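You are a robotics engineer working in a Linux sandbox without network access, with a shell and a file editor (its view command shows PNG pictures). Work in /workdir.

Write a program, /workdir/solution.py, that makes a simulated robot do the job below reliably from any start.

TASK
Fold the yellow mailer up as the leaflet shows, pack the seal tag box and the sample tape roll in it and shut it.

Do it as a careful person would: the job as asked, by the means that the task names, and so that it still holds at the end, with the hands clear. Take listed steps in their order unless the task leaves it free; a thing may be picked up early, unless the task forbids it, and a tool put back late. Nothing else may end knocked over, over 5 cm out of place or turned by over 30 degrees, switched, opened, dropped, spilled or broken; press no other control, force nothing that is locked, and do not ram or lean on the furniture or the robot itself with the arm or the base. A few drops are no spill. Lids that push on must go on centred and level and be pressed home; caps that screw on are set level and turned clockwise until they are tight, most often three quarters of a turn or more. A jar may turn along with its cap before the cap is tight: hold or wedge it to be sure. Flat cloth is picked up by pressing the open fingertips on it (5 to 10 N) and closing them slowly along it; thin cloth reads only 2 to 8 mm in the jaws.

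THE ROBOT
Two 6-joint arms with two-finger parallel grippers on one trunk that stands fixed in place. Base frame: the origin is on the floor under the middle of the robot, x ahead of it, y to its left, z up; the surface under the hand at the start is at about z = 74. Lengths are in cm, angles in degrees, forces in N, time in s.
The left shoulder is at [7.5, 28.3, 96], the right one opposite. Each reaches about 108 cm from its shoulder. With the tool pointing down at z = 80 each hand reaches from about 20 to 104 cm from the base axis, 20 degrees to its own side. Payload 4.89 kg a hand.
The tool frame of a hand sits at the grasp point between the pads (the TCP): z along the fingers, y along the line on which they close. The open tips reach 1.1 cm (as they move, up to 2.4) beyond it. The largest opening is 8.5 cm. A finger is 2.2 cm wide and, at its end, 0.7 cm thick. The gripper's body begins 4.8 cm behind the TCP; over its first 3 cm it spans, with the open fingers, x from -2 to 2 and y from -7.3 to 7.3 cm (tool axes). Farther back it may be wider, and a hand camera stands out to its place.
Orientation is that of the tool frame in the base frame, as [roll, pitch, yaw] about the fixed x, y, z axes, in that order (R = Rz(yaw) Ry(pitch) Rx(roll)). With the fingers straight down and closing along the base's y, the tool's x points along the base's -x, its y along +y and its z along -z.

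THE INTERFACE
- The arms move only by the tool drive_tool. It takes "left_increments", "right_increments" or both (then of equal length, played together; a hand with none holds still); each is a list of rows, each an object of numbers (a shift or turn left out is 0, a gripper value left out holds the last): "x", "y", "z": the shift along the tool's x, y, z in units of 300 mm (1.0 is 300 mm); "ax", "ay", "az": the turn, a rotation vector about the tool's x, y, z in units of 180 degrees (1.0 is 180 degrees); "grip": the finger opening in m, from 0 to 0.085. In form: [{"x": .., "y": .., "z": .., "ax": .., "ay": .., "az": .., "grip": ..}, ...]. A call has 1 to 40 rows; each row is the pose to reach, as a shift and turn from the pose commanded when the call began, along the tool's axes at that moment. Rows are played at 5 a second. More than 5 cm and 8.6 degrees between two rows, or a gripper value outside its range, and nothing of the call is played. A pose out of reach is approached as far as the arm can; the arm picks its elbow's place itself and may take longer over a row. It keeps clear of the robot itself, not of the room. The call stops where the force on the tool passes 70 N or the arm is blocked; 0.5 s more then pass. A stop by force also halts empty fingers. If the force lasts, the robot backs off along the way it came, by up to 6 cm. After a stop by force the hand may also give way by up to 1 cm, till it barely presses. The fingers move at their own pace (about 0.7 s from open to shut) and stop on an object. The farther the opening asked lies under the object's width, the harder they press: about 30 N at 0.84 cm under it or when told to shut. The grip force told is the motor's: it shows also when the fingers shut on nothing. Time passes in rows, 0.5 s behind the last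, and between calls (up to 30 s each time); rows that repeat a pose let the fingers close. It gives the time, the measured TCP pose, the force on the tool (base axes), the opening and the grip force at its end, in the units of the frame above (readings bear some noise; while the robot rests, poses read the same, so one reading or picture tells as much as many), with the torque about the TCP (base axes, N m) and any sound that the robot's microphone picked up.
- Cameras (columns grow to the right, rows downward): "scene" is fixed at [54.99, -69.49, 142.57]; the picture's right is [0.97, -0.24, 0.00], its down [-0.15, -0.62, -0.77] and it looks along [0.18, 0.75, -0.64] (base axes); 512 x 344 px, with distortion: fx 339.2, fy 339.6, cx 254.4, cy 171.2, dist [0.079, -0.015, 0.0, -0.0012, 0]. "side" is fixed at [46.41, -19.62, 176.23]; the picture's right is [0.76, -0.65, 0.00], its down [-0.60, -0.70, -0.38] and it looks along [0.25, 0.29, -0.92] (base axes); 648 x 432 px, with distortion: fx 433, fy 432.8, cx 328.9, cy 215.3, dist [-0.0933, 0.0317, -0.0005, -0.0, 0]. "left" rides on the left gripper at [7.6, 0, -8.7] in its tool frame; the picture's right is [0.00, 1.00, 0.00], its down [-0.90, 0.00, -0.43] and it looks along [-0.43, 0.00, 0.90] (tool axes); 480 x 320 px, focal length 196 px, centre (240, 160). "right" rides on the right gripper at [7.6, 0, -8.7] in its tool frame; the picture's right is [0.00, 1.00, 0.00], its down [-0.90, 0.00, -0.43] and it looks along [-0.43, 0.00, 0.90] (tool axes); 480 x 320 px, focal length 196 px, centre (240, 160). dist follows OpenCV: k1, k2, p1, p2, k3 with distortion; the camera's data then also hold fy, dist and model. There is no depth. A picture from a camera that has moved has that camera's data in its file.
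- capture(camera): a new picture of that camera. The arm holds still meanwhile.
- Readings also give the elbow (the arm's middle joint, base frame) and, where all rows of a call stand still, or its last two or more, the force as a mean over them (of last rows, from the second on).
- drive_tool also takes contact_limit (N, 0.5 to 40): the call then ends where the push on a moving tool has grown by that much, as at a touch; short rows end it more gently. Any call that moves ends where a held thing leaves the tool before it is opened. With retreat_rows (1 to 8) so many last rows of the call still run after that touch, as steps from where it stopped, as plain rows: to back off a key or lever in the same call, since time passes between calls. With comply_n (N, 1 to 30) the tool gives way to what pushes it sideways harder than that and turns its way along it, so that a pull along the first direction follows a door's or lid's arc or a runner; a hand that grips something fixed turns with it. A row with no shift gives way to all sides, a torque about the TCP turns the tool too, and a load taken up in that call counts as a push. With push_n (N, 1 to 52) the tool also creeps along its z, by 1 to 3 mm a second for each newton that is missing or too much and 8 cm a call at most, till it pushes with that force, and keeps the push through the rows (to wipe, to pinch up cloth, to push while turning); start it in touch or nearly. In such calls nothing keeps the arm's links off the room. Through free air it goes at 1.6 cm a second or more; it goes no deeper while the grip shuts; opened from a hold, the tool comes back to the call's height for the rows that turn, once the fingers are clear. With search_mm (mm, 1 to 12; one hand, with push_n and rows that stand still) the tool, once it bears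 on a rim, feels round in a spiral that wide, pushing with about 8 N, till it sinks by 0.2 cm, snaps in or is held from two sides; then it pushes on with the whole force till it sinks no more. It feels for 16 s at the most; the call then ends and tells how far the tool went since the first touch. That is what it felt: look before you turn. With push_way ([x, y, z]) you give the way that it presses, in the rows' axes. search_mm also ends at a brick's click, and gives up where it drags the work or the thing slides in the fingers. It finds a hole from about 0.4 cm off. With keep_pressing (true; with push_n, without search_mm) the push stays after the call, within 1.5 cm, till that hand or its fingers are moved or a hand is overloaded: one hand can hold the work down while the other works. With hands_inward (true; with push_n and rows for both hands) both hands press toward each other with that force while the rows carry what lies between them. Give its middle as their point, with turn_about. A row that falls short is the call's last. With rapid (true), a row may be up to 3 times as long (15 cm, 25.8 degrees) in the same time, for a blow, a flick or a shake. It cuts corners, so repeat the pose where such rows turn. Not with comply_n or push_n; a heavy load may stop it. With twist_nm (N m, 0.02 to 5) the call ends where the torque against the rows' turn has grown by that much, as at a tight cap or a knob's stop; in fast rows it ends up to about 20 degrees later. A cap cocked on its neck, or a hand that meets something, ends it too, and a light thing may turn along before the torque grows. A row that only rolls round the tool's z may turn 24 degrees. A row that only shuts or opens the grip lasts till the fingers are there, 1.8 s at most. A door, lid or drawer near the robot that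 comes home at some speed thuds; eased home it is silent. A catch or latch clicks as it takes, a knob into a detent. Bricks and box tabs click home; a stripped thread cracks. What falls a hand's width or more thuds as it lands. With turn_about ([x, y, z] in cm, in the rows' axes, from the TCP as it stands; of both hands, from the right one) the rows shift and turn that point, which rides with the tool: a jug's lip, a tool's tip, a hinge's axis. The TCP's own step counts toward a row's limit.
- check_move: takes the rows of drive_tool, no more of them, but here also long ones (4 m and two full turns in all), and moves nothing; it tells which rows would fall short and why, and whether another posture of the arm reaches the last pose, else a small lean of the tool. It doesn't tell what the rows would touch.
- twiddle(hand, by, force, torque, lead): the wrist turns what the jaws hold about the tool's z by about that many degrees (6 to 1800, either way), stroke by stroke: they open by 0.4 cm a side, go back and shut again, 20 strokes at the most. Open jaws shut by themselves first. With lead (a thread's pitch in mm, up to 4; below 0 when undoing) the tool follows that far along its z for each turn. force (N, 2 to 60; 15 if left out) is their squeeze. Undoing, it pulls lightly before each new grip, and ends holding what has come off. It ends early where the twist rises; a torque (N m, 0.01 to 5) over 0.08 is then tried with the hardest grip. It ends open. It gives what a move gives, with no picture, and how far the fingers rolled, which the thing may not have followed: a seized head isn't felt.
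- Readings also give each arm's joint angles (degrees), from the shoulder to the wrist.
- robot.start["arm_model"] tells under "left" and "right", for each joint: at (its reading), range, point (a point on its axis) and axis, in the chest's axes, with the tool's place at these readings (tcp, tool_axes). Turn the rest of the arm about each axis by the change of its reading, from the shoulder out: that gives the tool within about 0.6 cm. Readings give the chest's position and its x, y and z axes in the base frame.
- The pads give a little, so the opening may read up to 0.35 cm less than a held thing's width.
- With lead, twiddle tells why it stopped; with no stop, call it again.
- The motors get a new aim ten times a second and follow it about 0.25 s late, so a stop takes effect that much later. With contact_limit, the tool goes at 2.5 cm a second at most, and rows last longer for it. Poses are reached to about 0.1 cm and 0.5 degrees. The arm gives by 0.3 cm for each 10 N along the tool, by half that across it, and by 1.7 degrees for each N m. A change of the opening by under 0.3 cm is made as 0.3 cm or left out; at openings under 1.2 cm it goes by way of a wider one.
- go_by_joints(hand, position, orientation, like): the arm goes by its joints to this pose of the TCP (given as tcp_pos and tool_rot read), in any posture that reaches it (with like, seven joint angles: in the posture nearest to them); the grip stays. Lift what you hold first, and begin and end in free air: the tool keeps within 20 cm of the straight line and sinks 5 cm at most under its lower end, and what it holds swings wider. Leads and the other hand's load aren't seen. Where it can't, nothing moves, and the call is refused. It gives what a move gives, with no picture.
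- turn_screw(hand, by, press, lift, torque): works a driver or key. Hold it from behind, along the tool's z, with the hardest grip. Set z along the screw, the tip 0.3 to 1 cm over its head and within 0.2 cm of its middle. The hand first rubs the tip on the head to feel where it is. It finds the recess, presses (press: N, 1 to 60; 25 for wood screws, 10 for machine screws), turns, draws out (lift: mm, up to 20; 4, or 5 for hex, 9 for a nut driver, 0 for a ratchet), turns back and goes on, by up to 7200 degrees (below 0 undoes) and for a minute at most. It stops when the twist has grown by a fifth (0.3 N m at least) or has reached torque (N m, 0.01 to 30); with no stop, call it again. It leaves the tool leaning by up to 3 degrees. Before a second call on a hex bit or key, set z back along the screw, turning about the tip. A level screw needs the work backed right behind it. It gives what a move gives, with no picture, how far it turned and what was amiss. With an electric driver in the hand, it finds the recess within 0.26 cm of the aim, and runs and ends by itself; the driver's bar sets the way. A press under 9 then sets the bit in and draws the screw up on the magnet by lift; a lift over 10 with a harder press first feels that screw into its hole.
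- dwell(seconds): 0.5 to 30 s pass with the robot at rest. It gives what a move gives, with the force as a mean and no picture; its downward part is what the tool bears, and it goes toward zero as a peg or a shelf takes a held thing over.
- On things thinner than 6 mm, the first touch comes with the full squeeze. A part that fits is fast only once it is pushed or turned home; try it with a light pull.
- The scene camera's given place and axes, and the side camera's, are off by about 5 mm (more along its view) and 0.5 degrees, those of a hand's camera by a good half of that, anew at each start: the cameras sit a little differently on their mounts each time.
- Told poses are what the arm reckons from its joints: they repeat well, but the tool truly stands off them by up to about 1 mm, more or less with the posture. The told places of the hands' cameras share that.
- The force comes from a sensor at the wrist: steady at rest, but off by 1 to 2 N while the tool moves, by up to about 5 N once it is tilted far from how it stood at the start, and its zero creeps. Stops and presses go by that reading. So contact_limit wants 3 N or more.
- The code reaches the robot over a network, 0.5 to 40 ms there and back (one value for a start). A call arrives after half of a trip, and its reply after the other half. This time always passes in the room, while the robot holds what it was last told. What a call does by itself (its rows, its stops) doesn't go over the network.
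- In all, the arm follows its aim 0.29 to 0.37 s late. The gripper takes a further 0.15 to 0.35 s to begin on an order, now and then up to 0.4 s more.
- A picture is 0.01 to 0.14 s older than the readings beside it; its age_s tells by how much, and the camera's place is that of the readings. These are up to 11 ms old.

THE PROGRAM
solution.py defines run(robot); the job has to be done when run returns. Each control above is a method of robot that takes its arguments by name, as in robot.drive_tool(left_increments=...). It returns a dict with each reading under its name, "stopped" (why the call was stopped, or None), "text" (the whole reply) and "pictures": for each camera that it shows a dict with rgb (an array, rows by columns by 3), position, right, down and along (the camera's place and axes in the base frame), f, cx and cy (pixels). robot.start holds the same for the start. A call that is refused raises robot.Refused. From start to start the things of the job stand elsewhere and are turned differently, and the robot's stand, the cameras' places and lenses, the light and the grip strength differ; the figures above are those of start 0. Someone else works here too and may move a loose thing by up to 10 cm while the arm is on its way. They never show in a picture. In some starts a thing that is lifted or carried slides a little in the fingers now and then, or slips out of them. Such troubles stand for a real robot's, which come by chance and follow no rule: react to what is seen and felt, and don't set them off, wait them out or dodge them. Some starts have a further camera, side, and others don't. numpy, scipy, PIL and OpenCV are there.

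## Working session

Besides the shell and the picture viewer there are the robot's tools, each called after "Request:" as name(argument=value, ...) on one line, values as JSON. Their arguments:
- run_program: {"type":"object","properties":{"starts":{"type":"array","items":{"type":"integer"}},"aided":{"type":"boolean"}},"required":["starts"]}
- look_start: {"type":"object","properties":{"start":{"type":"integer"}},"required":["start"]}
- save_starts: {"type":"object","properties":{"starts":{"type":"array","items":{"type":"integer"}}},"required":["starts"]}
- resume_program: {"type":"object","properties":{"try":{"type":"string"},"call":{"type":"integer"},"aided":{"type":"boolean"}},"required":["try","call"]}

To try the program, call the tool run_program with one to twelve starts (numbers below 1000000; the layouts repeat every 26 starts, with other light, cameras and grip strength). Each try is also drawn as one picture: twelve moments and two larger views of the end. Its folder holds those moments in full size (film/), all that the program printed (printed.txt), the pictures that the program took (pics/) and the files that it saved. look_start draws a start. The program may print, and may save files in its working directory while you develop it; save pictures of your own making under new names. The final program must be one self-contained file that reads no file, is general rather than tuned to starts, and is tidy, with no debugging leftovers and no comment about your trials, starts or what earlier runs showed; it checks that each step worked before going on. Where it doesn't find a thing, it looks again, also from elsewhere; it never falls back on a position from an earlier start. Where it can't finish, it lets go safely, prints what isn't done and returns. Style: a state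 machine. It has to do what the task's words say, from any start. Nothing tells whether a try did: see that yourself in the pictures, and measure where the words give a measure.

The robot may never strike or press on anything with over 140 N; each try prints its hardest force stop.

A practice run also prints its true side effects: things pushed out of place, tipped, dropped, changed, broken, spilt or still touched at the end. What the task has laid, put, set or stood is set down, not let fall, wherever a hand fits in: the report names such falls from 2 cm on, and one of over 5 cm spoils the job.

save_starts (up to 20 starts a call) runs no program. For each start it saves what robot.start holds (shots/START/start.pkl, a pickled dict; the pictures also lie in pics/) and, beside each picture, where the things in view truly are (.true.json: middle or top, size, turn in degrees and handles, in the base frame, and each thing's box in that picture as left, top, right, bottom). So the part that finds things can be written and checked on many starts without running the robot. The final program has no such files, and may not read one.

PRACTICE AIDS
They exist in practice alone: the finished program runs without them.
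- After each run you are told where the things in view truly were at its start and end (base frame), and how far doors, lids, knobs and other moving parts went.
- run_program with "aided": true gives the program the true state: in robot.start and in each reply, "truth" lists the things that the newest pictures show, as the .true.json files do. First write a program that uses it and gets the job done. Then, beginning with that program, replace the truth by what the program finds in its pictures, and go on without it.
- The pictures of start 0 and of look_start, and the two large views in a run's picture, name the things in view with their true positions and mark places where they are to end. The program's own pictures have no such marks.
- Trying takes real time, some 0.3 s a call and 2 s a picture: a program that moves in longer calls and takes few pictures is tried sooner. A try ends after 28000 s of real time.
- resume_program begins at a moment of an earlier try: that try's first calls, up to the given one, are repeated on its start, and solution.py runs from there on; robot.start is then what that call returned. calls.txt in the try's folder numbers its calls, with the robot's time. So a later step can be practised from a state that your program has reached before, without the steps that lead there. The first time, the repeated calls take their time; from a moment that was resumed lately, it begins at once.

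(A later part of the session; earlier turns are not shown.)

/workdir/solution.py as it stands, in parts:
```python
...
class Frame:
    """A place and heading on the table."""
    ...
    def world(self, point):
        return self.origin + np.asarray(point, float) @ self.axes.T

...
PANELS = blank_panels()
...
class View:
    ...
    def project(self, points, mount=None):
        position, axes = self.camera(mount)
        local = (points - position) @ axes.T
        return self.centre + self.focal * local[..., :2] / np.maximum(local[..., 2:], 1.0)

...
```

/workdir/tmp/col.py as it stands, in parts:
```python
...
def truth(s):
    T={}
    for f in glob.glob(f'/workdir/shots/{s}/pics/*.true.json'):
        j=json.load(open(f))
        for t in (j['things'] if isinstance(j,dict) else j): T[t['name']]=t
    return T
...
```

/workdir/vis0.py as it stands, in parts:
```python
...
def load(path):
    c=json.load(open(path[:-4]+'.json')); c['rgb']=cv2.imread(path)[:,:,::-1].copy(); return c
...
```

```bash
cd /workdir; cat src/d_job.py src/dev.py exp.py
```

```text
def table(x, *rows):
    """Interpolates in rows of (x, values...)."""
    rows = np.array(rows, float)
    return [np.interp(x, rows[:, 0], column) for column in rows.T[1:]]


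class Job:
    def __init__(self, robot):
        self.robot = robot
        self.arms = Arms(robot)
        self.box = None
        self.folds = {}

    def go(self, hand, path, **options):
        return self.arms.move({hand: path}, **options)

    def rest_pose(self, side):
        return self.box.tip((side * 26, -6, 24), attitude())

    def rest(self):
        self.arms.move({HAND[side]: self.rest_pose(side) for side in (-1, 1)})

    def press(self, hand, u, v, axes, opening=0.0, newtons=25, clear=10.0):
        """Comes down on the mailer and pins it to the table."""
        self.go(hand, [self.box.against((u, v, CARD + rise), UP, axes, opening) for rise in (clear, 1.0, 0.2)], step=3)
        self.arms.push(hand, -UP, newtons, keep=True)

    def let_go(self, hand, rise=10.0):
        self.arms.settle(hand)
        self.go(hand, [self.arms.shifted(hand, lift * UP) for lift in (0.7, 1.4, 3.0)])
        self.arms.settle(hand)
        self.go(hand, self.arms.shifted(hand, (rise - 2) * UP), step=3)

    def hold_base(self, end, newtons=25):
        """Pins the base with the hand of this end, clear of all four walls."""
        self.press(HAND[end], 3.6 * end, 0.8, attitude(back=-13), newtons=newtons)

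    def slide(self, goal, spots, clear=10.0):
        """Slides the mailer to the goal under two fingertips; spots gives each hand's (u, v)."""
        start = self.box
        axes = {HAND[end]: attitude(side=12 * end, back=-12) for end in (-1, 1)}
        swing = wrap(goal.yaw - start.yaw)
        middle = np.append(np.mean(list(spots.values()), axis=0), 0)

        def pose(hand, share, rise):
            centre = start.world(middle) + share * (goal.world(middle) - start.world(middle))
            place = centre + turn(UP, start.yaw + share * swing) @ (vec(*spots[hand], 0) - middle)
            way = goal.world(vec(*spots[hand], 0)) - start.world(vec(*spots[hand], 0))
            lead = 0.55 * min(1, 4 * share) * way / max(np.linalg.norm(way), 1)
            return Frame(*(place + lead)[:2], SQUARE).against((0, 0, CARD + rise), UP, axes[hand])

        def follow(stages, **options):
            return self.arms.move({hand: [pose(hand, *stage) for stage in stages] for hand in spots}, **options)
        follow([(0, clear), (0, 1.0)], step=3)
        follow([(0, -0.7)], step=0.6, hold=1)
        follow([(share, -0.7) for share in np.linspace(0, 1, 2 + int(abs(swing) / 5))[1:]], step=1.0, hold=2)
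        self.box = goal
        follow([(1, 0.0), (1, 0.6), (1, clear)], step=3)
        self.dbg('slid')

    def reach_under_front(self, axes):
        self.go('right', [self.box.tip(point, axes) for point in
                          ((18, -18, 12), (5, -16, 3), (3.5, -14, -2.4), (3.5, -10.2, -2.4))], step=3.5)

    def crease_back_wall(self):
        box = self.box
        self.press('left', -3, 9.0, attitude(side=-15), newtons=20)
        axes = attitude(spin=90, back=-50)
        self.reach_under_front(axes)

        def lift(angle):
            along, normal = vec(0, -cos(angle), sin(angle)), vec(0, -sin(angle), -cos(angle))
            return box.against(vec(3.5, BACK, 0) + 15 * along, normal, axes)
        self.go('right', [lift(a) for a in steps(0, 50, 5)], step=1.5, hold=3)
        self.go('right', [lift(a) for a in steps(50, 10, 8)], step=2.5)
        self.go('right', [box.tip((3.5, -17, 3), axes), box.tip((20, -17, 16), axes)])
        self.let_go('left', 12)
        self.dbg('creased')

    def push_lid(self, angle, out=0.0):
        """The right hand's pose that bears the lid with the back wall at this angle."""
        u, v, side, back = table(angle, (45, 7.8, 23.2, 52, 0), (75, 7.8, 23.6, 42, 12), (95, 5, 24, 20, 12),
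                                 (110, 3, 22.5, 8, 12), (134, 2, 15.5, 0, 18), (140, 2, 10, 0, 20))
        edge, normal = on_panel('back', u + out, v, {'back': angle})
        self.show({'back': angle}, 'tuck' if v > 21 else 'lid back')
        return self.box.under(edge, normal, attitude(side=side, back=back), table(angle, (75, 2.4), (110, 0))[0])

    def push_front(self, angle):
        self.show({'front': angle}, 'front')
        return self.box.against(*on_panel('front', 4.0, -9.9, {'front': angle}), attitude(spin=90, side=8, back=-50))

    def raise_walls(self):
        box = self.box
        self.press('left', -5.2, 0.3, attitude(side=-4, back=-15), newtons=35, clear=12)
        self.folds['back'] = 22
        self.dbg('press')
        self.go('right', [box.tip((24, 0, 20), attitude(side=30)), self.push_lid(13, 9), self.push_lid(13)])
        self.go('right', [self.push_lid(a) for a in steps(13, 92, 5)], step=1.8, hold=2)
        self.dbg('lid up')
        self.go('right', [self.push_lid(a) for a in steps(92, 38, 7)] + [self.push_lid(38, 8)], step=2.5)
        self.folds['back'] = 47
        self.dbg('lid free')
        self.go('right', box.tip((24, 0, 20), attitude(side=30)))
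        self.reach_under_front(attitude(spin=90, back=-50))
        self.go('right', [self.push_front(a) for a in steps(-10, 100, 10)], step=0.9, hold=2)
        self.dbg('front up')
        self.go('right', [self.push_front(a) for a in steps(100, 30, 15)] + [box.tip((20, -16, 14), attitude(back=-20))])
        self.folds['front'] = 50
        self.let_go('left', 12)
        self.dbg('raised')

    def overfold_walls(self):
        box = self.box
        self.press('left', -19, 0, attitude(spin=-90, side=-15), opening=6.0, newtons=30, clear=12)
        self.go('right', [box.tip((24, 0, 20), attitude(side=30)), self.push_lid(35, 9), self.push_lid(35)])
        angles = np.r_[steps(35, 134, 5), steps(136, 140, 2), steps(144, 168, 3)]
        self.go('right', [self.push_lid(a) for a in angles], step=1.8)
        self.arms.wait(5)
        self.dbg('back over')
        self.go('right', [self.push_lid(a) for a in angles[::-1] if a > 78] + [self.push_lid(78, 10)], step=2)
        self.folds['back'] = 90
        self.dbg('back free')
        self.go('right', [box.tip((26, 0, 22), attitude(side=20)), box.tip((18, -18, 12), attitude(spin=90, back=-50)),
                          box.tip((3.5, -14, 4), attitude(spin=90, back=-50)), self.push_front(25)])
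        self.go('right', [self.push_front(a) for a in np.r_[steps(30, 140, 10), steps(144, 168, 4)]], step=0.9)
        self.arms.wait(5)
        self.dbg('front over')
        self.go('right', [self.push_front(a) for a in steps(168, 70, 7)] + [box.tip((3.5, -12, 8), attitude(spin=90, back=-50)),
                                                                           box.tip((20, -14, 14), attitude(back=-20))])
        self.folds['front'] = 90
        self.let_go('left', 12)
        self.dbg('overfolded')

    def pinch_front(self, end):
        """Takes the front wall near this end and holds it upright."""
        box, hand = self.box, HAND[end]
        axes = attitude(spin=90 * end, side=10 * end, back=1.5)
        self.go(hand, [box.tip((end * 5.0, v, z), axes, 6.5) for v, z in ((-7, 14), (-6.4, 7), (-6.0, 1.6))], step=3)
        self.go(hand, box.tip((end * 5.0, FRONT, 1.2), axes, 4.0), step=0.4)
        self.go(hand, box.tip((end * 5.0, FRONT, 1.0), axes, 0.0), step=0.4, hold=5)
        self.folds['front'] = 91
        self.dbg('front pinched %.2f' % self.arms.opening(hand))

    def right_back_wall(self, end):
        """Nudges the back wall upright again by the top of the lid."""
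        def push(angle):
            return self.box.against(*on_panel('back', 2 * end, 24, {'back': angle}), attitude(side=10 * end, back=14))
        self.go(HAND[end], [self.box.tip((end * 20, 0, 26), attitude(side=10 * end)),
                            self.box.tip((end * 18, 13, 24), attitude(side=10 * end, back=14)), push(68)])
        self.go(HAND[end], [push(a) for a in steps(68, 101, 6)], step=1.8, hold=3)
        self.dbg('back pushed')
        self.go(HAND[end], [push(88), push(78), self.box.tip((end * 18, 10, 26), attitude(side=10 * end, back=14)),
                            self.box.tip((end * 24, -6, 18), attitude())])
        self.dbg('back free')

    def fold_ears(self, end):
        box, hand = self.box, HAND[end]
        for side, wall in ((1, 'back'), (-1, 'front')):
            ear = f'{hand} {wall} ear'

            def push(angle, gap=0.0):
                point, normal = on_panel(ear, end * (EAR + 3.5), side * 8.0, {**self.folds, ear: angle})
                lean = table(angle, (-50, 25), (20, 8), (90, 0), (155, -25))[0]
                self.show({ear: angle}, ear)
                return box.against(point + gap * normal, normal, attitude(side=55 * end, back=side * lean))
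            wide = [box.tip((end * 21, 0, 8), attitude(side=45 * end)),
                    box.tip((end * 18, side * 11, 4), attitude(side=55 * end, back=side * 25))]
            self.go(hand, wide + [push(-45, 1.0)])
            self.go(hand, [push(a) for a in steps(-45, 155, 12)], step=1.0, hold=8)
            self.dbg('ear over')
            self.go(hand, [push(a, 0.3) for a in steps(155, 85, 15)] + [box.tip((end * 15, 0, 4), attitude(side=55 * end))], step=2)
            self.folds[ear] = 86
        self.go(hand, box.tip((end * 22, -4, 14), attitude(side=20 * end)))
        self.dbg('ears')

    def roll_end(self, end):
        box, hand = self.box, HAND[end]
        outer, inner = hand + ' outer', hand + ' inner'
        axes = attitude(spin=90 * end, back=-55)
        self.go(hand, [box.tip((end * 20, v, z), axes) for v, z in ((-11, 12), (-9, 2), (-8, -2.6), (-5, -2.4))], step=3)
        if not self.go(hand, box.tip((end * 20, -4.0, -2.4), axes), limit=8):
            raise Trouble('edge')

        def raised(angle):
            spin, side, back, u, v = table(angle, (35, 90, 0, -55, 20, -4.8), (60, 70, 30, -45, 20, -4.8),
                                           (75, 35, 25, -28, 20.3, -3.2), (90, 0, 12, -15, 20.6, -1.5))
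            self.show({outer: angle}, inner)
            return box.under(*on_panel(outer, end * u, v, {outer: angle}), attitude(end * spin, end * side, back), 1.8)

        def astride(z, opening, side=0.0):
            self.show({outer: 90, hand + ' top': 90, inner: 90}, inner + ' ' + outer + ' ' + hand + ' top')
            return box.tip((end * EAR, -1.5, z), attitude(side=end * side, back=-15), opening)
        self.go(hand, [raised(x) for x in steps(0, 90, 5)], step=1.4, swing=7)
        self.dbg('lift')
        self.go(hand, [astride(9.8, 0, 8), astride(8.3, 6, 8)], step=0.3, hold=3)
        self.go(hand, astride(3.6, 6, 6), step=0.7)
        self.dbg('in')
        self.go(hand, [astride(3.4, 4.5, 3), astride(3.2, 3.0), astride(3.0, 1.8), astride(2.9, 0)], step=0.1, hold=5)
        self.dbg('pinch %.1f' % self.arms.opening(hand))
        for z in (1.9, 1.4, 1.0):
            self.go(hand, astride(z, 0), step=0.2, hold=2)
            self.dbg('down %.1f' % self.arms.opening(hand))
            if 'click' in self.arms.reply['text']:
                break
        self.folds.update({outer: 90, hand + ' top': 90, inner: 90})

    def astride_end(self, end, z, opening):
        return self.box.tip((end * EAR, -1.5, z), attitude(back=-15), opening)

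    def holding_end(self, end, rise, opening):
        return self.box.tip((end * EAR, -1.6 - 0.4 * rise, 3.2 + rise), attitude(back=-25), opening)

    def take_end(self, end):
        """Holds the mailer by a finished end wall."""
        self.go(HAND[end], [self.holding_end(end, rise, 3.4) for rise in (10, 5, 0)], step=3)
        self.go(HAND[end], self.holding_end(end, 0, 0), hold=5)

    def leave_end(self, end):
        self.go(HAND[end], self.holding_end(end, 0, 2.6), hold=3)
        self.go(HAND[end], [self.holding_end(end, 5, 2.6), self.box.tip((end * 24, -8, 16), attitude(back=-10))], step=3)

    def fold_wing(self, end):
        box, hand = self.box, HAND[end]
        wing = hand + ' wing'

        def push(angle, gap=0.0):
            lid = table(angle, (0, 0), (25, 8), (90, 0), (160, -6))[0]
            point, normal = on_panel(wing, end * 12.3, 16.6, {'back': 89, 'lid': lid, wing: angle})
            self.show({'lid': lid, wing: angle}, wing)
            lean = table(angle, (0, 18), (90, -5), (160, -28))[0]
            return box.against(point + gap * normal, normal, attitude(side=55 * end, back=lean))
        self.go(hand, [box.tip((end * 22, 2, 14), attitude(side=45 * end)),
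                       box.tip((end * 18, 9, 13), attitude(side=55 * end, back=18)), push(-10, 1.0)])
        self.go(hand, [push(a) for a in steps(-10, 162, 12)], step=1.0, hold=8)
        self.dbg('wing over')
        self.go(hand, [push(a, 0.3) for a in steps(162, 85, 15)] + [box.tip((end * 15, -2, 12), attitude(side=55 * end))], step=2)
        self.folds[wing] = 88
        self.go(hand, box.tip((end * 22, -6, 16), attitude(side=15 * end)))
        self.dbg('wing')

    def crease_tuck(self):
        box = self.box

        def grip(tuck, opening, out=0.0):
            lid = -15 * min(1, tuck / 100)
            axes, shift = placement('tuck', {'back': 89, 'lid': lid, 'tuck': tuck})
            self.show({'lid': lid, 'tuck': tuck}, 'tuck')
            return box.tip(axes @ vec(4, TUCK + 2.0 + out, HINGE_Z) + shift, attitude(spin=90, back=1 - lid - tuck), opening)
        self.go('right', [box.tip((16, -2, 26), attitude(spin=45)), grip(0, 5, 6), grip(0, 5)], step=3)
        self.go('right', grip(0, 0), hold=6)
        self.dbg('tuck held %.2f' % self.arms.opening('right'))
        self.go('right', [grip(a, 0) for a in steps(0, 108, 6)], swing=6, hold=3)
        self.dbg('tuck over')
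        self.go('right', [grip(a, 0) for a in steps(108, 58, 7)])
        self.go('right', grip(58, 3), hold=3)
        self.go('right', grip(58, 3, 6), step=2)
        self.folds['tuck'] = 56
        self.dbg('tuck')

    def astride_lid(self, lid, tuck, reach, rise=0.0):
        """The right hand's pose with one fingertip on the tuck and the other as high on the lid."""
        folds = {'back': 89, 'lid': lid, 'tuck': tuck}
        front = on_panel('tuck', 0, TUCK + reach, folds)[0]
        hinge, corner = (on_panel('lid', 0, v, folds)[0] for v in (LID, TUCK))
        back = np.interp(front[2], (hinge[2], corner[2]), (hinge[1], corner[1]))
        self.show({'lid': lid, 'tuck': tuck}, 'tuck lid')
        opening = max(back - front[1], 4.2)
        return self.box.tip((0, front[1] + opening / 2, front[2] + rise), attitude(spin=90), opening)

    def shut_lid(self):
        box = self.box
        self.go('right', [box.tip((6, -2, 27), attitude(spin=90, back=-20), 4), self.astride_lid(0, 56, 3.8, 4)])
        self.go('right', [self.astride_lid(*s) for s in ((0, 56, 3.8), (4, 75, 3.8), (9, 92, 3.8), (15, 108, 3.8))], step=0.7, hold=2)
        self.dbg('astride')
        self.go('right', [self.astride_lid(a, 112, 3.4) for a in steps(20, 50, 5)], step=0.7, hold=2)
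        self.dbg('lid 50', ('side', 'scene', 'left'))
        self.go('right', [self.astride_lid(a, 112, 3.2) for a in steps(50, 62, 4)], step=0.4, hold=2)
        self.dbg('lid 62', ('side', 'scene', 'left'))
        self.go('right', [box.tip((0, -2.0, z), attitude(spin=90), 7.4) for z in (7.6, 7.0)], step=0.3, hold=2)
        self.dbg('lid in', ('side', 'scene', 'left'))
        self.go('right', box.tip((0, -2.0, 6.2), attitude(spin=90), 7.4), step=0.2, hold=2)
        self.dbg('lid down', ('side', 'scene', 'left'))
        self.go('right', box.tip((0, -2.0, 16), attitude(spin=90), 7.4), step=1)
        self.dbg('lid free', ('side', 'scene', 'left'))
np.set_printoptions(suppress=True, precision=2, linewidth=200)
PIV={'front wall':(0,-5.16),'back wall':(0,5.16),'left outer wall':(-9.32,0),'right outer wall':(9.32,0)}
def SH(n): return ''.join(w[0] for w in n.split()) if ' ' in n else n
class Dev(Job):
    truth={}
    def note(s, cams):
        for c in cams:
            t=s.robot.capture(camera=c).get('truth')
            if t:
                for x in (t['things'] if isinstance(t, dict) else t): s.truth[x['name']] = x
    def angles(s): return {SH(n.replace('yellow mailer ', '')): round(t['now']) for n, t in s.truth.items() if 'now' in t and abs(t['now'])>1}
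    def true_pose(s):
        m=s.truth['yellow mailer']; c=np.array(m['centre'][:2]); A=[];B=[]
        for n,uv in PIV.items():
            t=s.truth.get('yellow mailer '+n)
            if t: A.append(uv);B.append(t['pivot'][:2])
        yaw=m['yaw']
        if len(A)>=2:
            A=np.array(A+[(0,0)]);B=np.array(B+[list(c)]);A0=A-A.mean(0);B0=B-B.mean(0)
            yaw=np.degrees(np.arctan2((A0[:,0]*B0[:,1]-A0[:,1]*B0[:,0]).sum(),(A0*B0).sum()))
            c=B.mean(0)-turn(UP,yaw)[:2,:2]@A.mean(0)
        return Frame(c[0],c[1],yaw)
    def look(s):
        s.truth={}; s.note(('side','scene','left','right')); s.box=s.true_pose(); m=s.truth['yellow mailer']
        print('LOOK %.2f %.2f %.1f'%(s.box.x,s.box.y,s.box.yaw),m['tilt'] or '',fmt(s.angles()))
    def dbg(s, tag, cams=('side','scene')):
        s.truth={}; s.note(cams); a=s.arms; m=s.truth.get('yellow mailer'); out=''
        if m: f=s.true_pose(); out='d%s %.1f t%s'%(s.box.local(f.origin)[:2],wrap(f.yaw-s.box.yaw),m['tilt'])
        snd=[]
        print(' ',tag,out,fmt(s.angles()),'L',np.round(s.box.axes.T@a.force('left'),1),'R',np.round(s.box.axes.T@a.force('right'),1),(a.reply['stopped'] or '')[:70],*snd)
def fmt(d): return ' '.join('%s=%s'%kv for kv in sorted(d.items()))
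_move=Arms.move
def _m(s,paths,*a,**k):
    ok=_move(s,paths,*a,**k)
    if not ok: print('   STOP',(s.reply['stopped'] or 'ASTRAY '+s.reply['text'][-300:])[:250])
    for h in paths:
        e=np.linalg.norm(s.measured(h)[0]-s.aim[h][0])
        if e>1.6: print('   OFF',h,round(e,1),s.reply['text'][:200].split('t: ')[0])
    for l in s.reply['text'].split('\n'):
        if l.strip() and not l.startswith(('t:','left_','right_','chest','truth','stopped','played','left joints','right joints')): print('   #',l[:200])
    return ok
Arms.move=_m
Job.show=lambda *a: None
def run(robot):
    j=Dev(robot); j.look(); a=j.arms; box=j.box; C=('side','scene','left')
    def at(front,z,o): return box.tip((0,front+o/2,z),attitude(spin=90),o)
    for lid,t,r in ((48,120,3.0),(55,122,3.0),(61,119,3.0),(66,114,2.9),(70,110,2.6)):
        p=j.astride_lid(lid,t,r,-0.3); print(box.local(p[0]+p[1][:,2]*tip_reach(p[2])),p[2])
        j.go('right',p,step=.3,hold=1); j.dbg('lid %d'%lid,C)
    j.go('right',at(-6.0,6.8,8.2),step=.3,hold=3); j.dbg('opened',C)
    for z in (6.4,6.0,5.6):
        j.go('right',at(-6.0,z,8.2),step=.2,hold=1); j.dbg('z %.1f'%z,C)
    j.go('right',at(-6.0,12,8.2),step=.5); j.dbg('free',C)
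    j.go('right',[box.tip((0,-3.5,z),attitude(spin=90),0) for z in (14,13)],hold=3)
    for z in (6.5,6.0,5.6):
        j.go('right',box.tip((0,-3.5,z),attitude(spin=90),0),step=.4,hold=1); j.dbg('press %.1f'%z,C)
    j.go('right',box.tip((0,-3.5,12),attitude(spin=90),0),step=.5); j.rest(); j.look(); a.wait(20); j.look()
```

View /workdir/start0/pics/000_side.png

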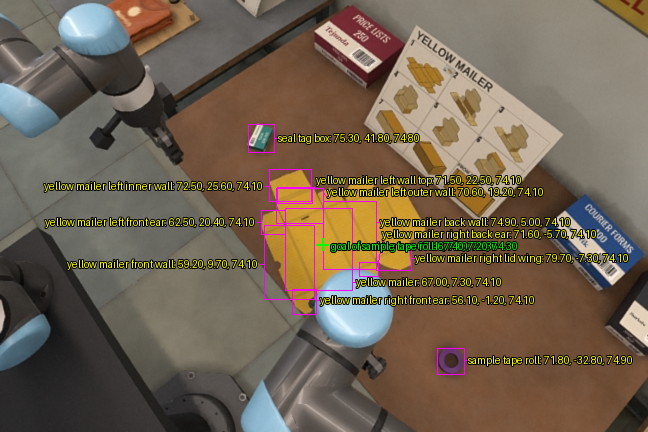

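```bash
cd /workdir; ls runs; ls runs/033_start17; cat dry.py; cat kin.py | head -80; cat tmp/col.py; cat tmp/t1.py; python3 -c "
import json
P=json.load(open('tmp/poses.json'))
for k,v in (P.items() if isinstance(P,dict) else enumerate(P)): print(k,v)
"
```

```text
003_start17
004_start17
005_start17
006_start17
007_start17
008_start17
009_start17
010_start17
011_start17
012_start17
013_start17
014_start17
015_start17
016_start17
017_start17
018_start17
019_start17
020_start17
021_start17
022_start17
023_start17
024_start17
025_start17
026_start17
027_start17
028_start17
029_start17
030_start17
031_start17
032_start17
033_start17
calls.txt
film
film.png
pics
printed.txt
solution.py
import sys,numpy as np,cv2,kin,kin_hull,solution as S
def inside(poly,Q):
    a=poly; b=np.roll(poly,-1,0); x=Q[:,0:1]; y=Q[:,1:2]
    c=((a[:,1]>y)!=(b[:,1]>y))&(x<(b[:,0]-a[:,0])*(y-a[:,1])/(b[:,1]-a[:,1]+1e-12)+a[:,0])
    return c.sum(1)%2==1
start=int(sys.argv[1]) if len(sys.argv)>1 else 17
edge=float(sys.argv[2]) if len(sys.argv)>2 else 58.3
y=float(sys.argv[3]) if len(sys.argv)>3 else 2.7
r=kin.Fake(start,edge); J=[]; tags=[]; near={}
def look(s):
    J[:]=[s]
    if s.box is None: s.box=S.Frame(edge+float(sys.argv[4] if len(sys.argv)>4 else 6.5),y,-90)
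def dbg(s,tag,*a,**k):
    print('  --',tag,r.report(),' '.join('%s=%.1f'%kv for kv in near.items() if kv[1]<1.0),'| t=%d'%r.t, where if near.get('grippers',9)<1 else ''); near.clear()
pend=[]; where=[]
def show(s,f,act): pend.append((dict(f),act))
known={}
_tip=S.Frame.tip
def tip(s,*a,**k):
    p=_tip(s,*a,**k)
    if pend: known[tuple(np.round(p[0],3))]=pend.pop(); pend.clear()
    return p
S.Frame.tip=tip
def dist(P,name,folds):
    R,t=S.placement(name,folds); Q=(P-t)@R; poly=np.array(S.PANELS[name][3],float)
    a=poly; b=np.roll(poly,-1,0); d=b-a; w=Q[:,None,:2]-a; tt=np.clip((w*d).sum(2)/np.maximum((d*d).sum(1),1e-9),0,1)
    e=np.linalg.norm(w-tt[...,None]*d,axis=2).min(1); e[inside(poly,Q[:,:2])]=0
    return np.hypot(e,np.maximum(np.abs(Q[:,2]-.15)-.15,0)).min()
state=[{},'']
def check():
    if not J: return
    j=J[0]; C={}
    for h,(p,R,o) in r.pose.items():
        k=known.get(tuple(np.round(p,3)))
        if k is None and len(known):
            K=np.array(list(known)); d=np.linalg.norm(K-p,axis=1); i=d.argmin()
            if d[i]<.05: k=known[tuple(K[i])]
        if k and h in r.moving: state[:]=k; state.append(True)
        pad,body=kin_hull.cloud(o); C[h]=(j.box.local(p+pad@R.T),j.box.local(p+body@R.T))
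    on=len(state)>2; f,act=state[:2]; del state[2:]
    for h,(pad,body) in C.items():
        H=h[0].upper()
        for n in S.PANELS:
            par=n; moved=False
            while par: moved|=par in f; par=S.PANELS[par][0]
            if moved and not on: continue
            folds={**j.folds,**(f if on else {})}
            for tag,P in (('pad',pad),('body',body)):
                if tag=='pad' and (n in act or abs(S.placement(n,folds)[0][2,2])>.99 and S.placement(n,folds)[1][2]<1): continue
                key=H+tag+':'+n.replace(' ','_'); near[key]=min(near.get(key,9),dist(P,n,folds))
        W=j.box.world(body); near[H+'table']=min(near.get(H+'table',9),np.hypot(np.maximum(edge-W[:,0],0),np.maximum(W[:,2]-74,0)).min())
    from scipy.spatial import cKDTree
    D=cKDTree(np.vstack(C['left'])).query(np.vstack(C['right']))[0]
    if D.min()<near.get('grippers',9): near['grippers']=D.min(); where[:]=[np.round(np.vstack(C['right'])[D.argmin()],1),np.round(C['right'][0][0],1)]
r.check=check
S.Dev.look=look; S.Dev.dbg=dbg; S.Job.show=show
_d=S.Dev.dbg
def dbg2(s,tag,*a,**k): _d(s,tag); 
S.run(r); print(r.report(),'t',r.t)
"""dev only: kinematic stand-in for the robot"""
import numpy as np, pickle
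from scipy.spatial.transform import Rotation as Ro
IDX=[0,1,3,4,5,6]
class Arm:
    def __init__(s,m,chest):
        s.at=np.array(m['at']); s.rng=np.array(m['range']); s.pt=np.array(m['point'])+chest; s.ax=np.array(m['axis'])
        s.tcp=np.array(m['tcp'])+chest; s.R0=Ro.from_matrix(np.array(m['tool_axes']).T).as_matrix(); s.q=s.at.copy()
    def fk(s,q):
        R=np.eye(3); t=np.zeros(3); pts=[]; axs=[]
        for i in IDX:
            p=R@s.pt[i]+t; a=R@s.ax[i]; a/=np.linalg.norm(a); pts.append(p); axs.append(a)
            Q=Ro.from_rotvec(a*np.radians(q[i]-s.at[i])).as_matrix(); R=Q@R; t=Q@(t-p)+p
        return R@s.tcp+t,R@s.R0,np.array(pts),np.array(axs)
    def ik(s,p,R,clip=False):
        q=s.q.copy()
        for it in range(40):
            P,Q,pts,axs=s.fk(q); e=np.r_[p-P,20*Ro.from_matrix(R@Q.T).as_rotvec()]
            if np.linalg.norm(e)<.01: break
            J=np.vstack([np.cross(axs,P-pts).T,20*axs.T]); d=np.linalg.solve(J.T@J+.5*np.eye(6),J.T@e)
            d*=min(1,.3/np.abs(d).max()); q[IDX]+=np.degrees(d)
        s.q=q; s.pts=pts; s.sv=np.linalg.svd(J)[1][-1] if it else getattr(s,'sv',9)
        return np.linalg.norm(e)
def hull(opening):
    """points on the gripper in tool axes, with radii"""
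    reach=np.sqrt(32.5-(opening/2-.47)**2)-3.27; P=[]
    for sg in (-1,1):
        for x in (-.6,.6):
            for z in (.4,1.4,2.4,3.4): P.append((x,sg*(opening/2+.3),reach-z,.45))
        for x in (-1,1):
            P+= [(x,sg*(opening/2+2.2),reach-5.2,1),(x,sg*(opening/2+1.2),reach-4.6,.8),(x,sg*(5.2+opening*.13),-6.3,1),(x,sg*(3.8+opening*.33),reach-7,1)]
    P+=[(0,0,z,4) for z in (-9,-12,-15,-18,-21,-24)]
    P+=[(-4,y,-10,2) for y in (-1.5,1.5)]+[(7.9,y,-9.8,1.9) for y in (-2.5,0,2.5)]+[(5,0,-10.5,1.8)]
    return np.array(P)
class Fake:
    class Refused(Exception): pass
    def __init__(s,start=17,edge=58.3):
        s.start=pickle.load(open('/workdir/shots/%d/start.pkl'%start,'rb')); s.edge=edge
        s.arm={h:Arm(s.start['arm_model'][h],np.array(s.start['chest position'])) for h in ('left','right')}
        s.pose={h:(np.array(s.start[h+'_tcp_pos']),Ro.from_euler('xyz',s.start[h+'_tool_rot'],degrees=True).as_matrix(),8.5) for h in s.arm}
        for h in s.arm: s.arm[h].ik(*s.pose[h][:2])
        s.t=0; s.log=[]; s.reset()
    def check(s): pass
    def reset(s): s.worst={}
    def note(s,k,v):
        if v<s.worst.get(k,1e9): s.worst[k]=v
    def body(s,h):
        p,R,o=s.pose[h]; H=hull(o); P=p+H[:,:3]@R.T; a=s.arm[h].pts
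        L=[(*a[5],5),(*a[4],5),(*a[3],5.5),(*(a[4]+(a[4]-a[5])*.2),4.5)]+[(*(a[3]+(a[2]-a[3])*t),5.5) for t in (.15,.3,.5,.75,1)]
        return np.vstack([np.c_[P,H[:,3]],L])
    def reply(s):
        r={'stopped':None,'text':'','t':s.t}
        for h,(p,R,o) in s.pose.items():
            r[h+'_tcp_pos']=list(p); r[h+'_tool_rot']=list(Ro.from_matrix(R).as_euler('xyz',degrees=True)); r[h+'_opening']=o
            r[h+'_ft_force']=[0,0,0]; r[h+'_torque']=[0,0,0]; r[h+'_grip_force']=0; r[h+'_joint angles']=list(s.arm[h].q)
        return r
    def dwell(s,seconds): s.t+=seconds; return s.reply()
    def drive_tool(s,left_increments=None,right_increments=None,**k):
        rows={h:r for h,r in (('left',left_increments),('right',right_increments)) if r}; base=dict(s.pose)
        n=len(next(iter(rows.values()))); s.t+=.5+.2*n
        for i in range(n):
            for h,rr in rows.items():
                r=rr[i]; p,R,o=base[h]
                new=(p+R@np.array([r['x'],r['y'],r['z']])*30,R@Ro.from_rotvec(np.pi*np.array([r['ax'],r['ay'],r['az']])).as_matrix(),r['grip']*100)
                s.pose[h]=new; a=s.arm[h]; e=a.ik(*new[:2]); H=h[0].upper()
                s.note(H+'reach',-e); s.note(H+'sv',a.sv)
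                for j in IDX: s.note(H+'j%d'%j,min(a.q[j]-a.rng[j,0],a.rng[j,1]-a.q[j]))
            s.moving=list(rows); s.check()
            B={h:s.body(h) for h in s.arm}
            A,C=B['left'],B['right']; D=np.linalg.norm(A[:,None,:3]-C[None,:,:3],axis=2)-A[:,None,3]-C[None,:,3]; s.note('hands',min(D[-12:].min(),D[:,-12:].min()))
            for h in rows:
                b=B[h][-9:]; d=np.hypot(np.maximum(s.edge-b[:,0],0),np.maximum(b[:,2]-74,0))-b[:,3]; s.note(h[0].upper()+'table',d.min())
                b=B[h]; s.note(h[0].upper()+'far',100-(b[:,0]+b[:,3])[b[:,2]-b[:,3]<105].max(initial=0))
        return s.reply()
    def report(s):
        lim={'reach':-.1,'sv':3,'j':12,'hands':3,'table':1.5,'far':2,'trunk':0}; out=[]
        for k,v in s.worst.items():
            kk=k if k=='hands' else ('j' if k[1]=='j' else k[1:])
            if v<lim[kk]: out.append('%s=%.1f'%(k,v))
        s.reset(); return ' '.join(out)
import cv2,numpy as np,pickle,json,glob,sys
sys.path.insert(0,'/workdir'); import vis0
P=json.load(open('/workdir/tmp/poses.json'))
def truth(s):
    T={}
    for f in glob.glob(f'/workdir/shots/{s}/pics/*.true.json'):
        j=json.load(open(f))
        for t in (j['things'] if isinstance(j,dict) else j): T[t['name']]=t
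    return T
def samp(c,pts):
    q=np.round(vis0.project(c,pts)-.5).astype(int); ok=(q[:,0]>=0)&(q[:,0]<480)&(q[:,1]>=0)&(q[:,1]<190)
    return c['rgb'][q[ok,1],q[ok,0]].astype(float)
def st(x):
    if len(x)<5: return ' '*24
    m=np.median(x,0); return '%3d %3d %3d rg%5.2f gb%5.2f'%(*m,np.log(m[0]/m[1]),np.log(m[1]/m[2]))
if __name__=='__main__':
  for s in range(26):
    S=pickle.load(open(f'/workdir/shots/{s}/start.pkl','rb')); p=P[str(s)] if isinstance(P,dict) else P[s]; T=truth(s)
    g=np.random.default_rng(0).uniform(-1,1,(200,2)); o=np.ones((200,1))
    for h,n in (('left','seal tag box'),('right','sample tape roll')):
        c=S['pictures'][h]; ce=np.array(T[n]['centre'])
        y=samp(c,np.c_[g*5+p[:2],74.3*o]); a=g[:,0]*np.pi; ring=np.c_[np.cos(a),np.sin(a)]
        t=samp(c,np.c_[ring*6.5+ce[:2],74*o]); i=samp(c,np.c_[ring*(2.2 if h=='right' else 1)+ce[:2],75.7*o]); fl=c['rgb'][10:40,100:380].reshape(-1,3); gr=c['rgb'][270:290,100:130].reshape(-1,3)
        if s%2==0 or s==13: print('%2d %s Y'%(s,h[0]),st(y),'| T',st(t),'| I',st(i),'| F',st(fl),'| G',np.median(gr,0))
import sys,pickle,time,json,numpy as np
sys.path[:0]=['/workdir','/workdir/tmp']
import solution as S; from col import truth,P
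for s in range(26):
    st=pickle.load(open(f'/workdir/shots/{s}/start.pkl','rb')); p=P[str(s)] if isinstance(P,dict) else P[s]; T=truth(s)
    class R: start=st
    a=S.Arms(R); t=time.time()
    V=[S.View(h,st['pictures'][h],np.zeros(6),a.aim) for h in S.HANDS]
    f,_,q=S.search_mailer(V,{}); t1=time.time()-t; e=S.table_edge(V); out=''
    for it in S.things_to_pack():
        g=it.find(V); c=T[it.name]
        out+=' | %.2f '%it.score+(' none' if g is None else '%5.2f %5.2f %5.1f'%(g.x-c['centre'][0],g.y-c['centre'][1],0 if it.round else (g.yaw-c['yaw'])%180-90))
    print('%2d %5.2f %5.2f %5.1f q%.2f %.1fs'%(s,f.x-p[0],f.y-p[1],S.wrap(f.yaw-p[2]),q,t1),'edge',e and '%.2f %.1f'%(e.x,e.yaw),out,'%.1fs'%(time.time()-t))
0 [67.03389115424741, 7.3382663111089075, -106.55401183162395]
1 [68.0644078804703, 4.560310940090288, -41.067473606670816]
2 [76.47533091684645, -6.2883086288763295, -15.39062411463184]
3 [73.26701304744367, -8.928212977495411, -78.4554491732941]
4 [83.9081484720655, -5.851097819952136, 144.7089241942359]
5 [77.16730180699177, -4.53962017882209, -74.71874234932663]
6 [74.0893840117588, 1.9993106461506551, -44.5019615323816]
7 [76.71209350420314, -15.126733674848692, 22.271255476962455]
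8 [77.63469874657264, -4.863662927826982, 14.478947921533019]
9 [74.66502276288274, 5.941786524806853, -72.77273467875861]
10 [77.74367025463684, 3.8273947698099553, 161.16083711142917]
11 [76.39363264480158, -10.608968804615174, 5.722832215978106]
12 [78.38532592138311, -12.346885727687187, -121.136539583771]
13 [77.59685733560805, -13.736799545512785, 15.024890549160256]
14 [78.85601137094632, -8.092835493424342, 41.700703502073175]
15 [78.05944525785196, 6.015248118079166, -21.417692953101245]
16 [77.33396166002208, 0.5739492515380711, -142.6585742929093]
17 [73.2814416258392, 2.6843643352999744, -92.71495609403135]
18 [77.03981462707722, -3.4972499101115373, -51.84328792357522]
19 [78.04589868081109, 8.022036741698683, -102.831478145446]
20 [72.11785227849609, -21.918315437533366, -54.60766553599194]
21 [78.42991597743365, -7.058782968438716, -40.54679163799944]
22 [69.52667806891542, -23.468550452255663, -23.34502964266677]
23 [76.63801133041088, -15.69460139504269, -39.702763998731115]
24 [78.50922385776664, 7.210313250501317, -160.76408972670416]
25 [65.32610713987371, 2.217071888139488, -107.14341799019303]
```

```bash
cd /workdir; cat > tmp/lay.py <<'E'
import sys,json,pickle,numpy as np,cv2
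sys.path[:0]=['/workdir','/workdir/tmp']
import solution as S
from col import truth,P
T=truth(0)
for n,t in T.items():
    if 'yellow mailer ' not in n: print(n,t)
names={}
for s in range(26):
    for n in truth(s):
        if 'yellow mailer' not in n: names[n]=names.get(n,0)+1
print(names)
E
python3 tmp/lay.py; cat vis0.py; cat runs/033_start17/printed.txt | tail -60 | cut -c1-300
```

```text
yellow mailer {'name': 'yellow mailer', 'centre': [67.0, 7.3, 74.1], 'size': [18.6, 10.3, 0.3], 'yaw': -107.0, 'tilt': 0, 'foot_top_z': [74.0, 74.3], 'box': [90, 143, 173, 196]}
seal tag box {'name': 'seal tag box', 'centre': [75.3, 41.8, 74.8], 'size': [7.2, 4.6, 1.7], 'yaw': -149.0, 'tilt': 0, 'foot_top_z': [74.0, 75.7], 'box': [258, 186, 286, 216]}
sample tape roll {'name': 'sample tape roll', 'centre': [71.8, -32.8, 74.9], 'size': [5.6, 5.6, 1.8], 'yaw': -80.0, 'tilt': 0, 'foot_top_z': [74.0, 75.8]}
{'seal tag box': 26, 'sample tape roll': 26}
import numpy as np, cv2, json, pickle
def load(path):
    c=json.load(open(path[:-4]+'.json')); c['rgb']=cv2.imread(path)[:,:,::-1].copy(); return c
def project(c,P):
    d=np.asarray(P,float)-np.array(c['position']); z=d@np.array(c['along']); x=d@np.array(c['right'])/z; y=d@np.array(c['down'])/z
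    if 'dist' in c:
        k1,k2,p1,p2,k3=c['dist']; r=x*x+y*y; k=1+r*(k1+r*(k2+r*k3))
        x,y=x*k+2*p1*x*y+p2*(r+2*x*x), y*k+p1*(r+2*y*y)+2*p2*x*y
    return np.stack([c['cx']+c['f']*x,c['cy']+c.get('fy',c['f'])*y],-1)
def rectify(c,pose,ur,vr,s,z=74.3,o=0.5):
    a=np.radians(pose[2]); U,V=np.meshgrid(np.arange(ur[0],ur[1],1/s),np.arange(vr[1],vr[0],-1/s))
    P=np.stack([pose[0]+U*np.cos(a)-V*np.sin(a),pose[1]+U*np.sin(a)+V*np.cos(a),U*0+z],-1)
    q=(project(c,P)-o).astype(np.float32)
    return cv2.remap(c['rgb'],q[...,0],q[...,1],cv2.INTER_CUBIC)
LOOK 66.14 2.46 -89.6  bw=91 fw=90 lid=42 liw=97 llw=88 low=90 lwt=82 riw=103 rlw=88 row=90 rwt=76 tf=112
[ 0.   -0.75  9.86] 4.2
  lid 48 d[-0.  -0.1] -0.0 t0 bw=91 fw=90 lid=44 llw=88 low=90 lwt=82 riw=103 rlw=88 row=90 rwt=76 tf=124 L [-0.3  0.1  0.5] R [ 0.2 -2.1  7.1] 
[-0.   -0.8   8.83] 4.718784908751223
  lid 55 d[-0.   -0.08] -0.0 t0 bw=91 fw=90 lid=51 liw=97 llw=88 low=90 lwt=82 riw=103 rlw=88 row=90 rwt=76 tf=127 L [-0.5 -0.2  0.5] R [-0.8  0.   9.8] 
[-0.   -0.72  7.94] 5.693161128910275
  lid 61 d[0.02 0.32] -0.0 t0 bw=91 fw=90 lid=60 liw=97 llw=88 low=90 lwt=82 riw=103 rlw=88 row=90 rwt=76 tf=120 L [-0.2 -0.2  0.7] R [0.9 0.9 8.8] 
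[ 0.   -0.59  7.27] 6.768028224440198
  lid 66 d[0.04 0.32] -0.1 t0 bw=91 fw=90 lid=64 liw=97 llw=88 low=90 lwt=82 riw=103 rlw=88 row=90 rwt=76 tf=115 L [-0.4  0.2  0.8] R [-0.6  0.6  6.8] 
[-0.   -0.55  6.93] 7.379297838709006
  lid 70 d[0.06 0.24] -0.4 t0 bw=91 fw=90 lid=66 liw=97 llw=88 low=90 lwt=82 riw=103 rlw=88 row=90 rwt=76 tf=112 L [-0.3  0.3  0.3] R [0.1 1.2 6.6] 
  opened d[ 0.06 -0.06] -0.4 t0 bw=91 fw=90 lid=76 liw=97 llw=89 low=90 lwt=82 riw=103 rlw=89 row=90 rwt=76 tf=101 L [-0.1  0.1  0.2] R [0.9 1.  5.5] 
  z 6.4 d[ 0.06 -0.06] -0.4 t0 bw=91 fw=90 lid=82 liw=97 llw=89 low=90 lwt=82 riw=103 rlw=89 row=90 rwt=76 tf=97 L [-0.2  0.3  0.4] R [1.1 0.3 5.8] 
  z 6.0 d[ 0.06 -0.06] -0.4 t0 bw=91 fw=89 lid=87 liw=97 llw=89 low=90 lwt=82 riw=103 rlw=89 row=90 rwt=76 tf=93 L [ 0.2 -0.   0.2] R [1.6 0.5 6.8] 
  z 5.6 d[ 0.06 -0.06] -0.4 t0 bw=91 fw=89 lid=91 liw=97 llw=89 low=90 lwt=82 riw=103 rlw=89 row=90 rwt=76 tf=88 L [-0.2  0.4  0.4] R [1.5 1.1 8.7] 
  free d[ 0.06 -0.02] -0.4 t0 bw=91 fw=89 lid=91 liw=97 llw=89 low=90 lwt=82 riw=103 rlw=89 row=90 rwt=76 tf=88 L [-0.2  0.2  0.8] R [-0.5 -0.3  0.1] 
  press 6.5 d[ 0.06 -0.02] -0.4 t0 bw=91 fw=89 lid=91 liw=97 llw=89 low=90 lwt=82 riw=103 rlw=89 row=90 rwt=76 tf=88 L [-0.2 -0.1  0.4] R [-1.1 -0.7  0.8] 
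  press 6.0 d[ 0.06 -0.02] -0.4 t0 bw=91 fw=89 lid=92 liw=97 llw=89 low=90 lwt=82 riw=103 rlw=89 row=90 rwt=76 tf=88 L [-0.2  0.   0.1] R [ 0.5 -2.4  7.9] 
  press 5.6 d[ 0.06 -0.02] -0.4 t0 bw=91 fw=89 lid=92 liw=97 llw=89 low=90 lwt=82 riw=103 rlw=89 row=90 rwt=76 tf=88 L [-0.6 -0.3  0.3] R [ 1.9 -4.4 15.6] 
LOOK 66.12 2.40 -90.0  bw=91 fw=89 lid=92 liw=97 llw=89 low=90 lwt=82 riw=103 rlw=89 row=90 rwt=76 tf=88
Traceback (most recent call last):
  File "solution.py", line 592, in run
    j.go('right',box.tip((0,-3.5,12),attitude(spin=90),0),step=.5); j.rest(); j.look(); a.wait(20); j.look()
                                                                                                    ~~~~~~^^
  File "solution.py", line 557, in look
    s.truth={}; s.note(('side','scene','left','right')); s.box=s.true_pose(); m=s.truth['yellow mailer']
                                                               ~~~~~~~~~~~^^
  File "solution.py", line 546, in true_pose
    m=s.truth['yellow mailer']; c=np.array(m['centre'][:2]); A=[];B=[]
      ~~~~~~~^^^^^^^^^^^^^^^^^
KeyError: 'yellow mailer'
```

```bash
cd /workdir; cat > tmp/lay.py <<'E'
import sys,json,pickle,numpy as np,cv2
sys.path[:0]=['/workdir','/workdir/tmp']
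import solution as S, vis0
from col import truth,P
k=3.0; tiles=[]
def px(p): return np.stack([(60-p[...,1])*k,(125-p[...,0])*k],-1)
for s in range(26):
    st=pickle.load(open(f'/workdir/shots/{s}/start.pkl','rb')); p=P[str(s)] if isinstance(P,dict) else P[s]; T=truth(s)
    c=st['pictures'].get('side') or st['pictures']['scene']
    Y,X=np.meshgrid(60-np.arange(130*k)/k,125-np.arange(80*k)/k); G=np.stack([X,Y,X*0+74],-1)
    q=(vis0.project(c,G)-.5).astype(np.float32); im=cv2.remap(np.asarray(c['rgb'])[:,:,::-1].copy(),q[...,0],q[...,1],cv2.INTER_LINEAR)
    f=S.Frame(*p)
    for n,(_,_,_,cs) in S.PANELS.items():
        w=f.world(np.c_[np.array(cs),np.zeros(len(cs))]); cv2.polylines(im,[px(w).astype(np.int32)],True,(0,0,0),1)
    for n in ('seal tag box','sample tape roll'):
        cv2.circle(im,tuple(px(np.array(T[n]['centre'])).astype(int).tolist()),12,(255,255,255),1)
    cv2.line(im,(0,int(25*k)),(400,int(25*k)),(0,0,255),1)
    cv2.putText(im,'%d %s'%(s,'' if 'side' in st['pictures'] else 'noside'),(3,15),0,.5,(0,255,255),1); tiles.append(im)
tiles+=[tiles[0]*0]*2
for j,(a,b) in enumerate(((0,16),(16,28))):
    cv2.imwrite('tmp/lay%d.png'%j,np.vstack([np.hstack(tiles[i:i+4]) for i in range(a,b,4)]))
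E
python3 tmp/lay.py
```

```text
(no output)
```

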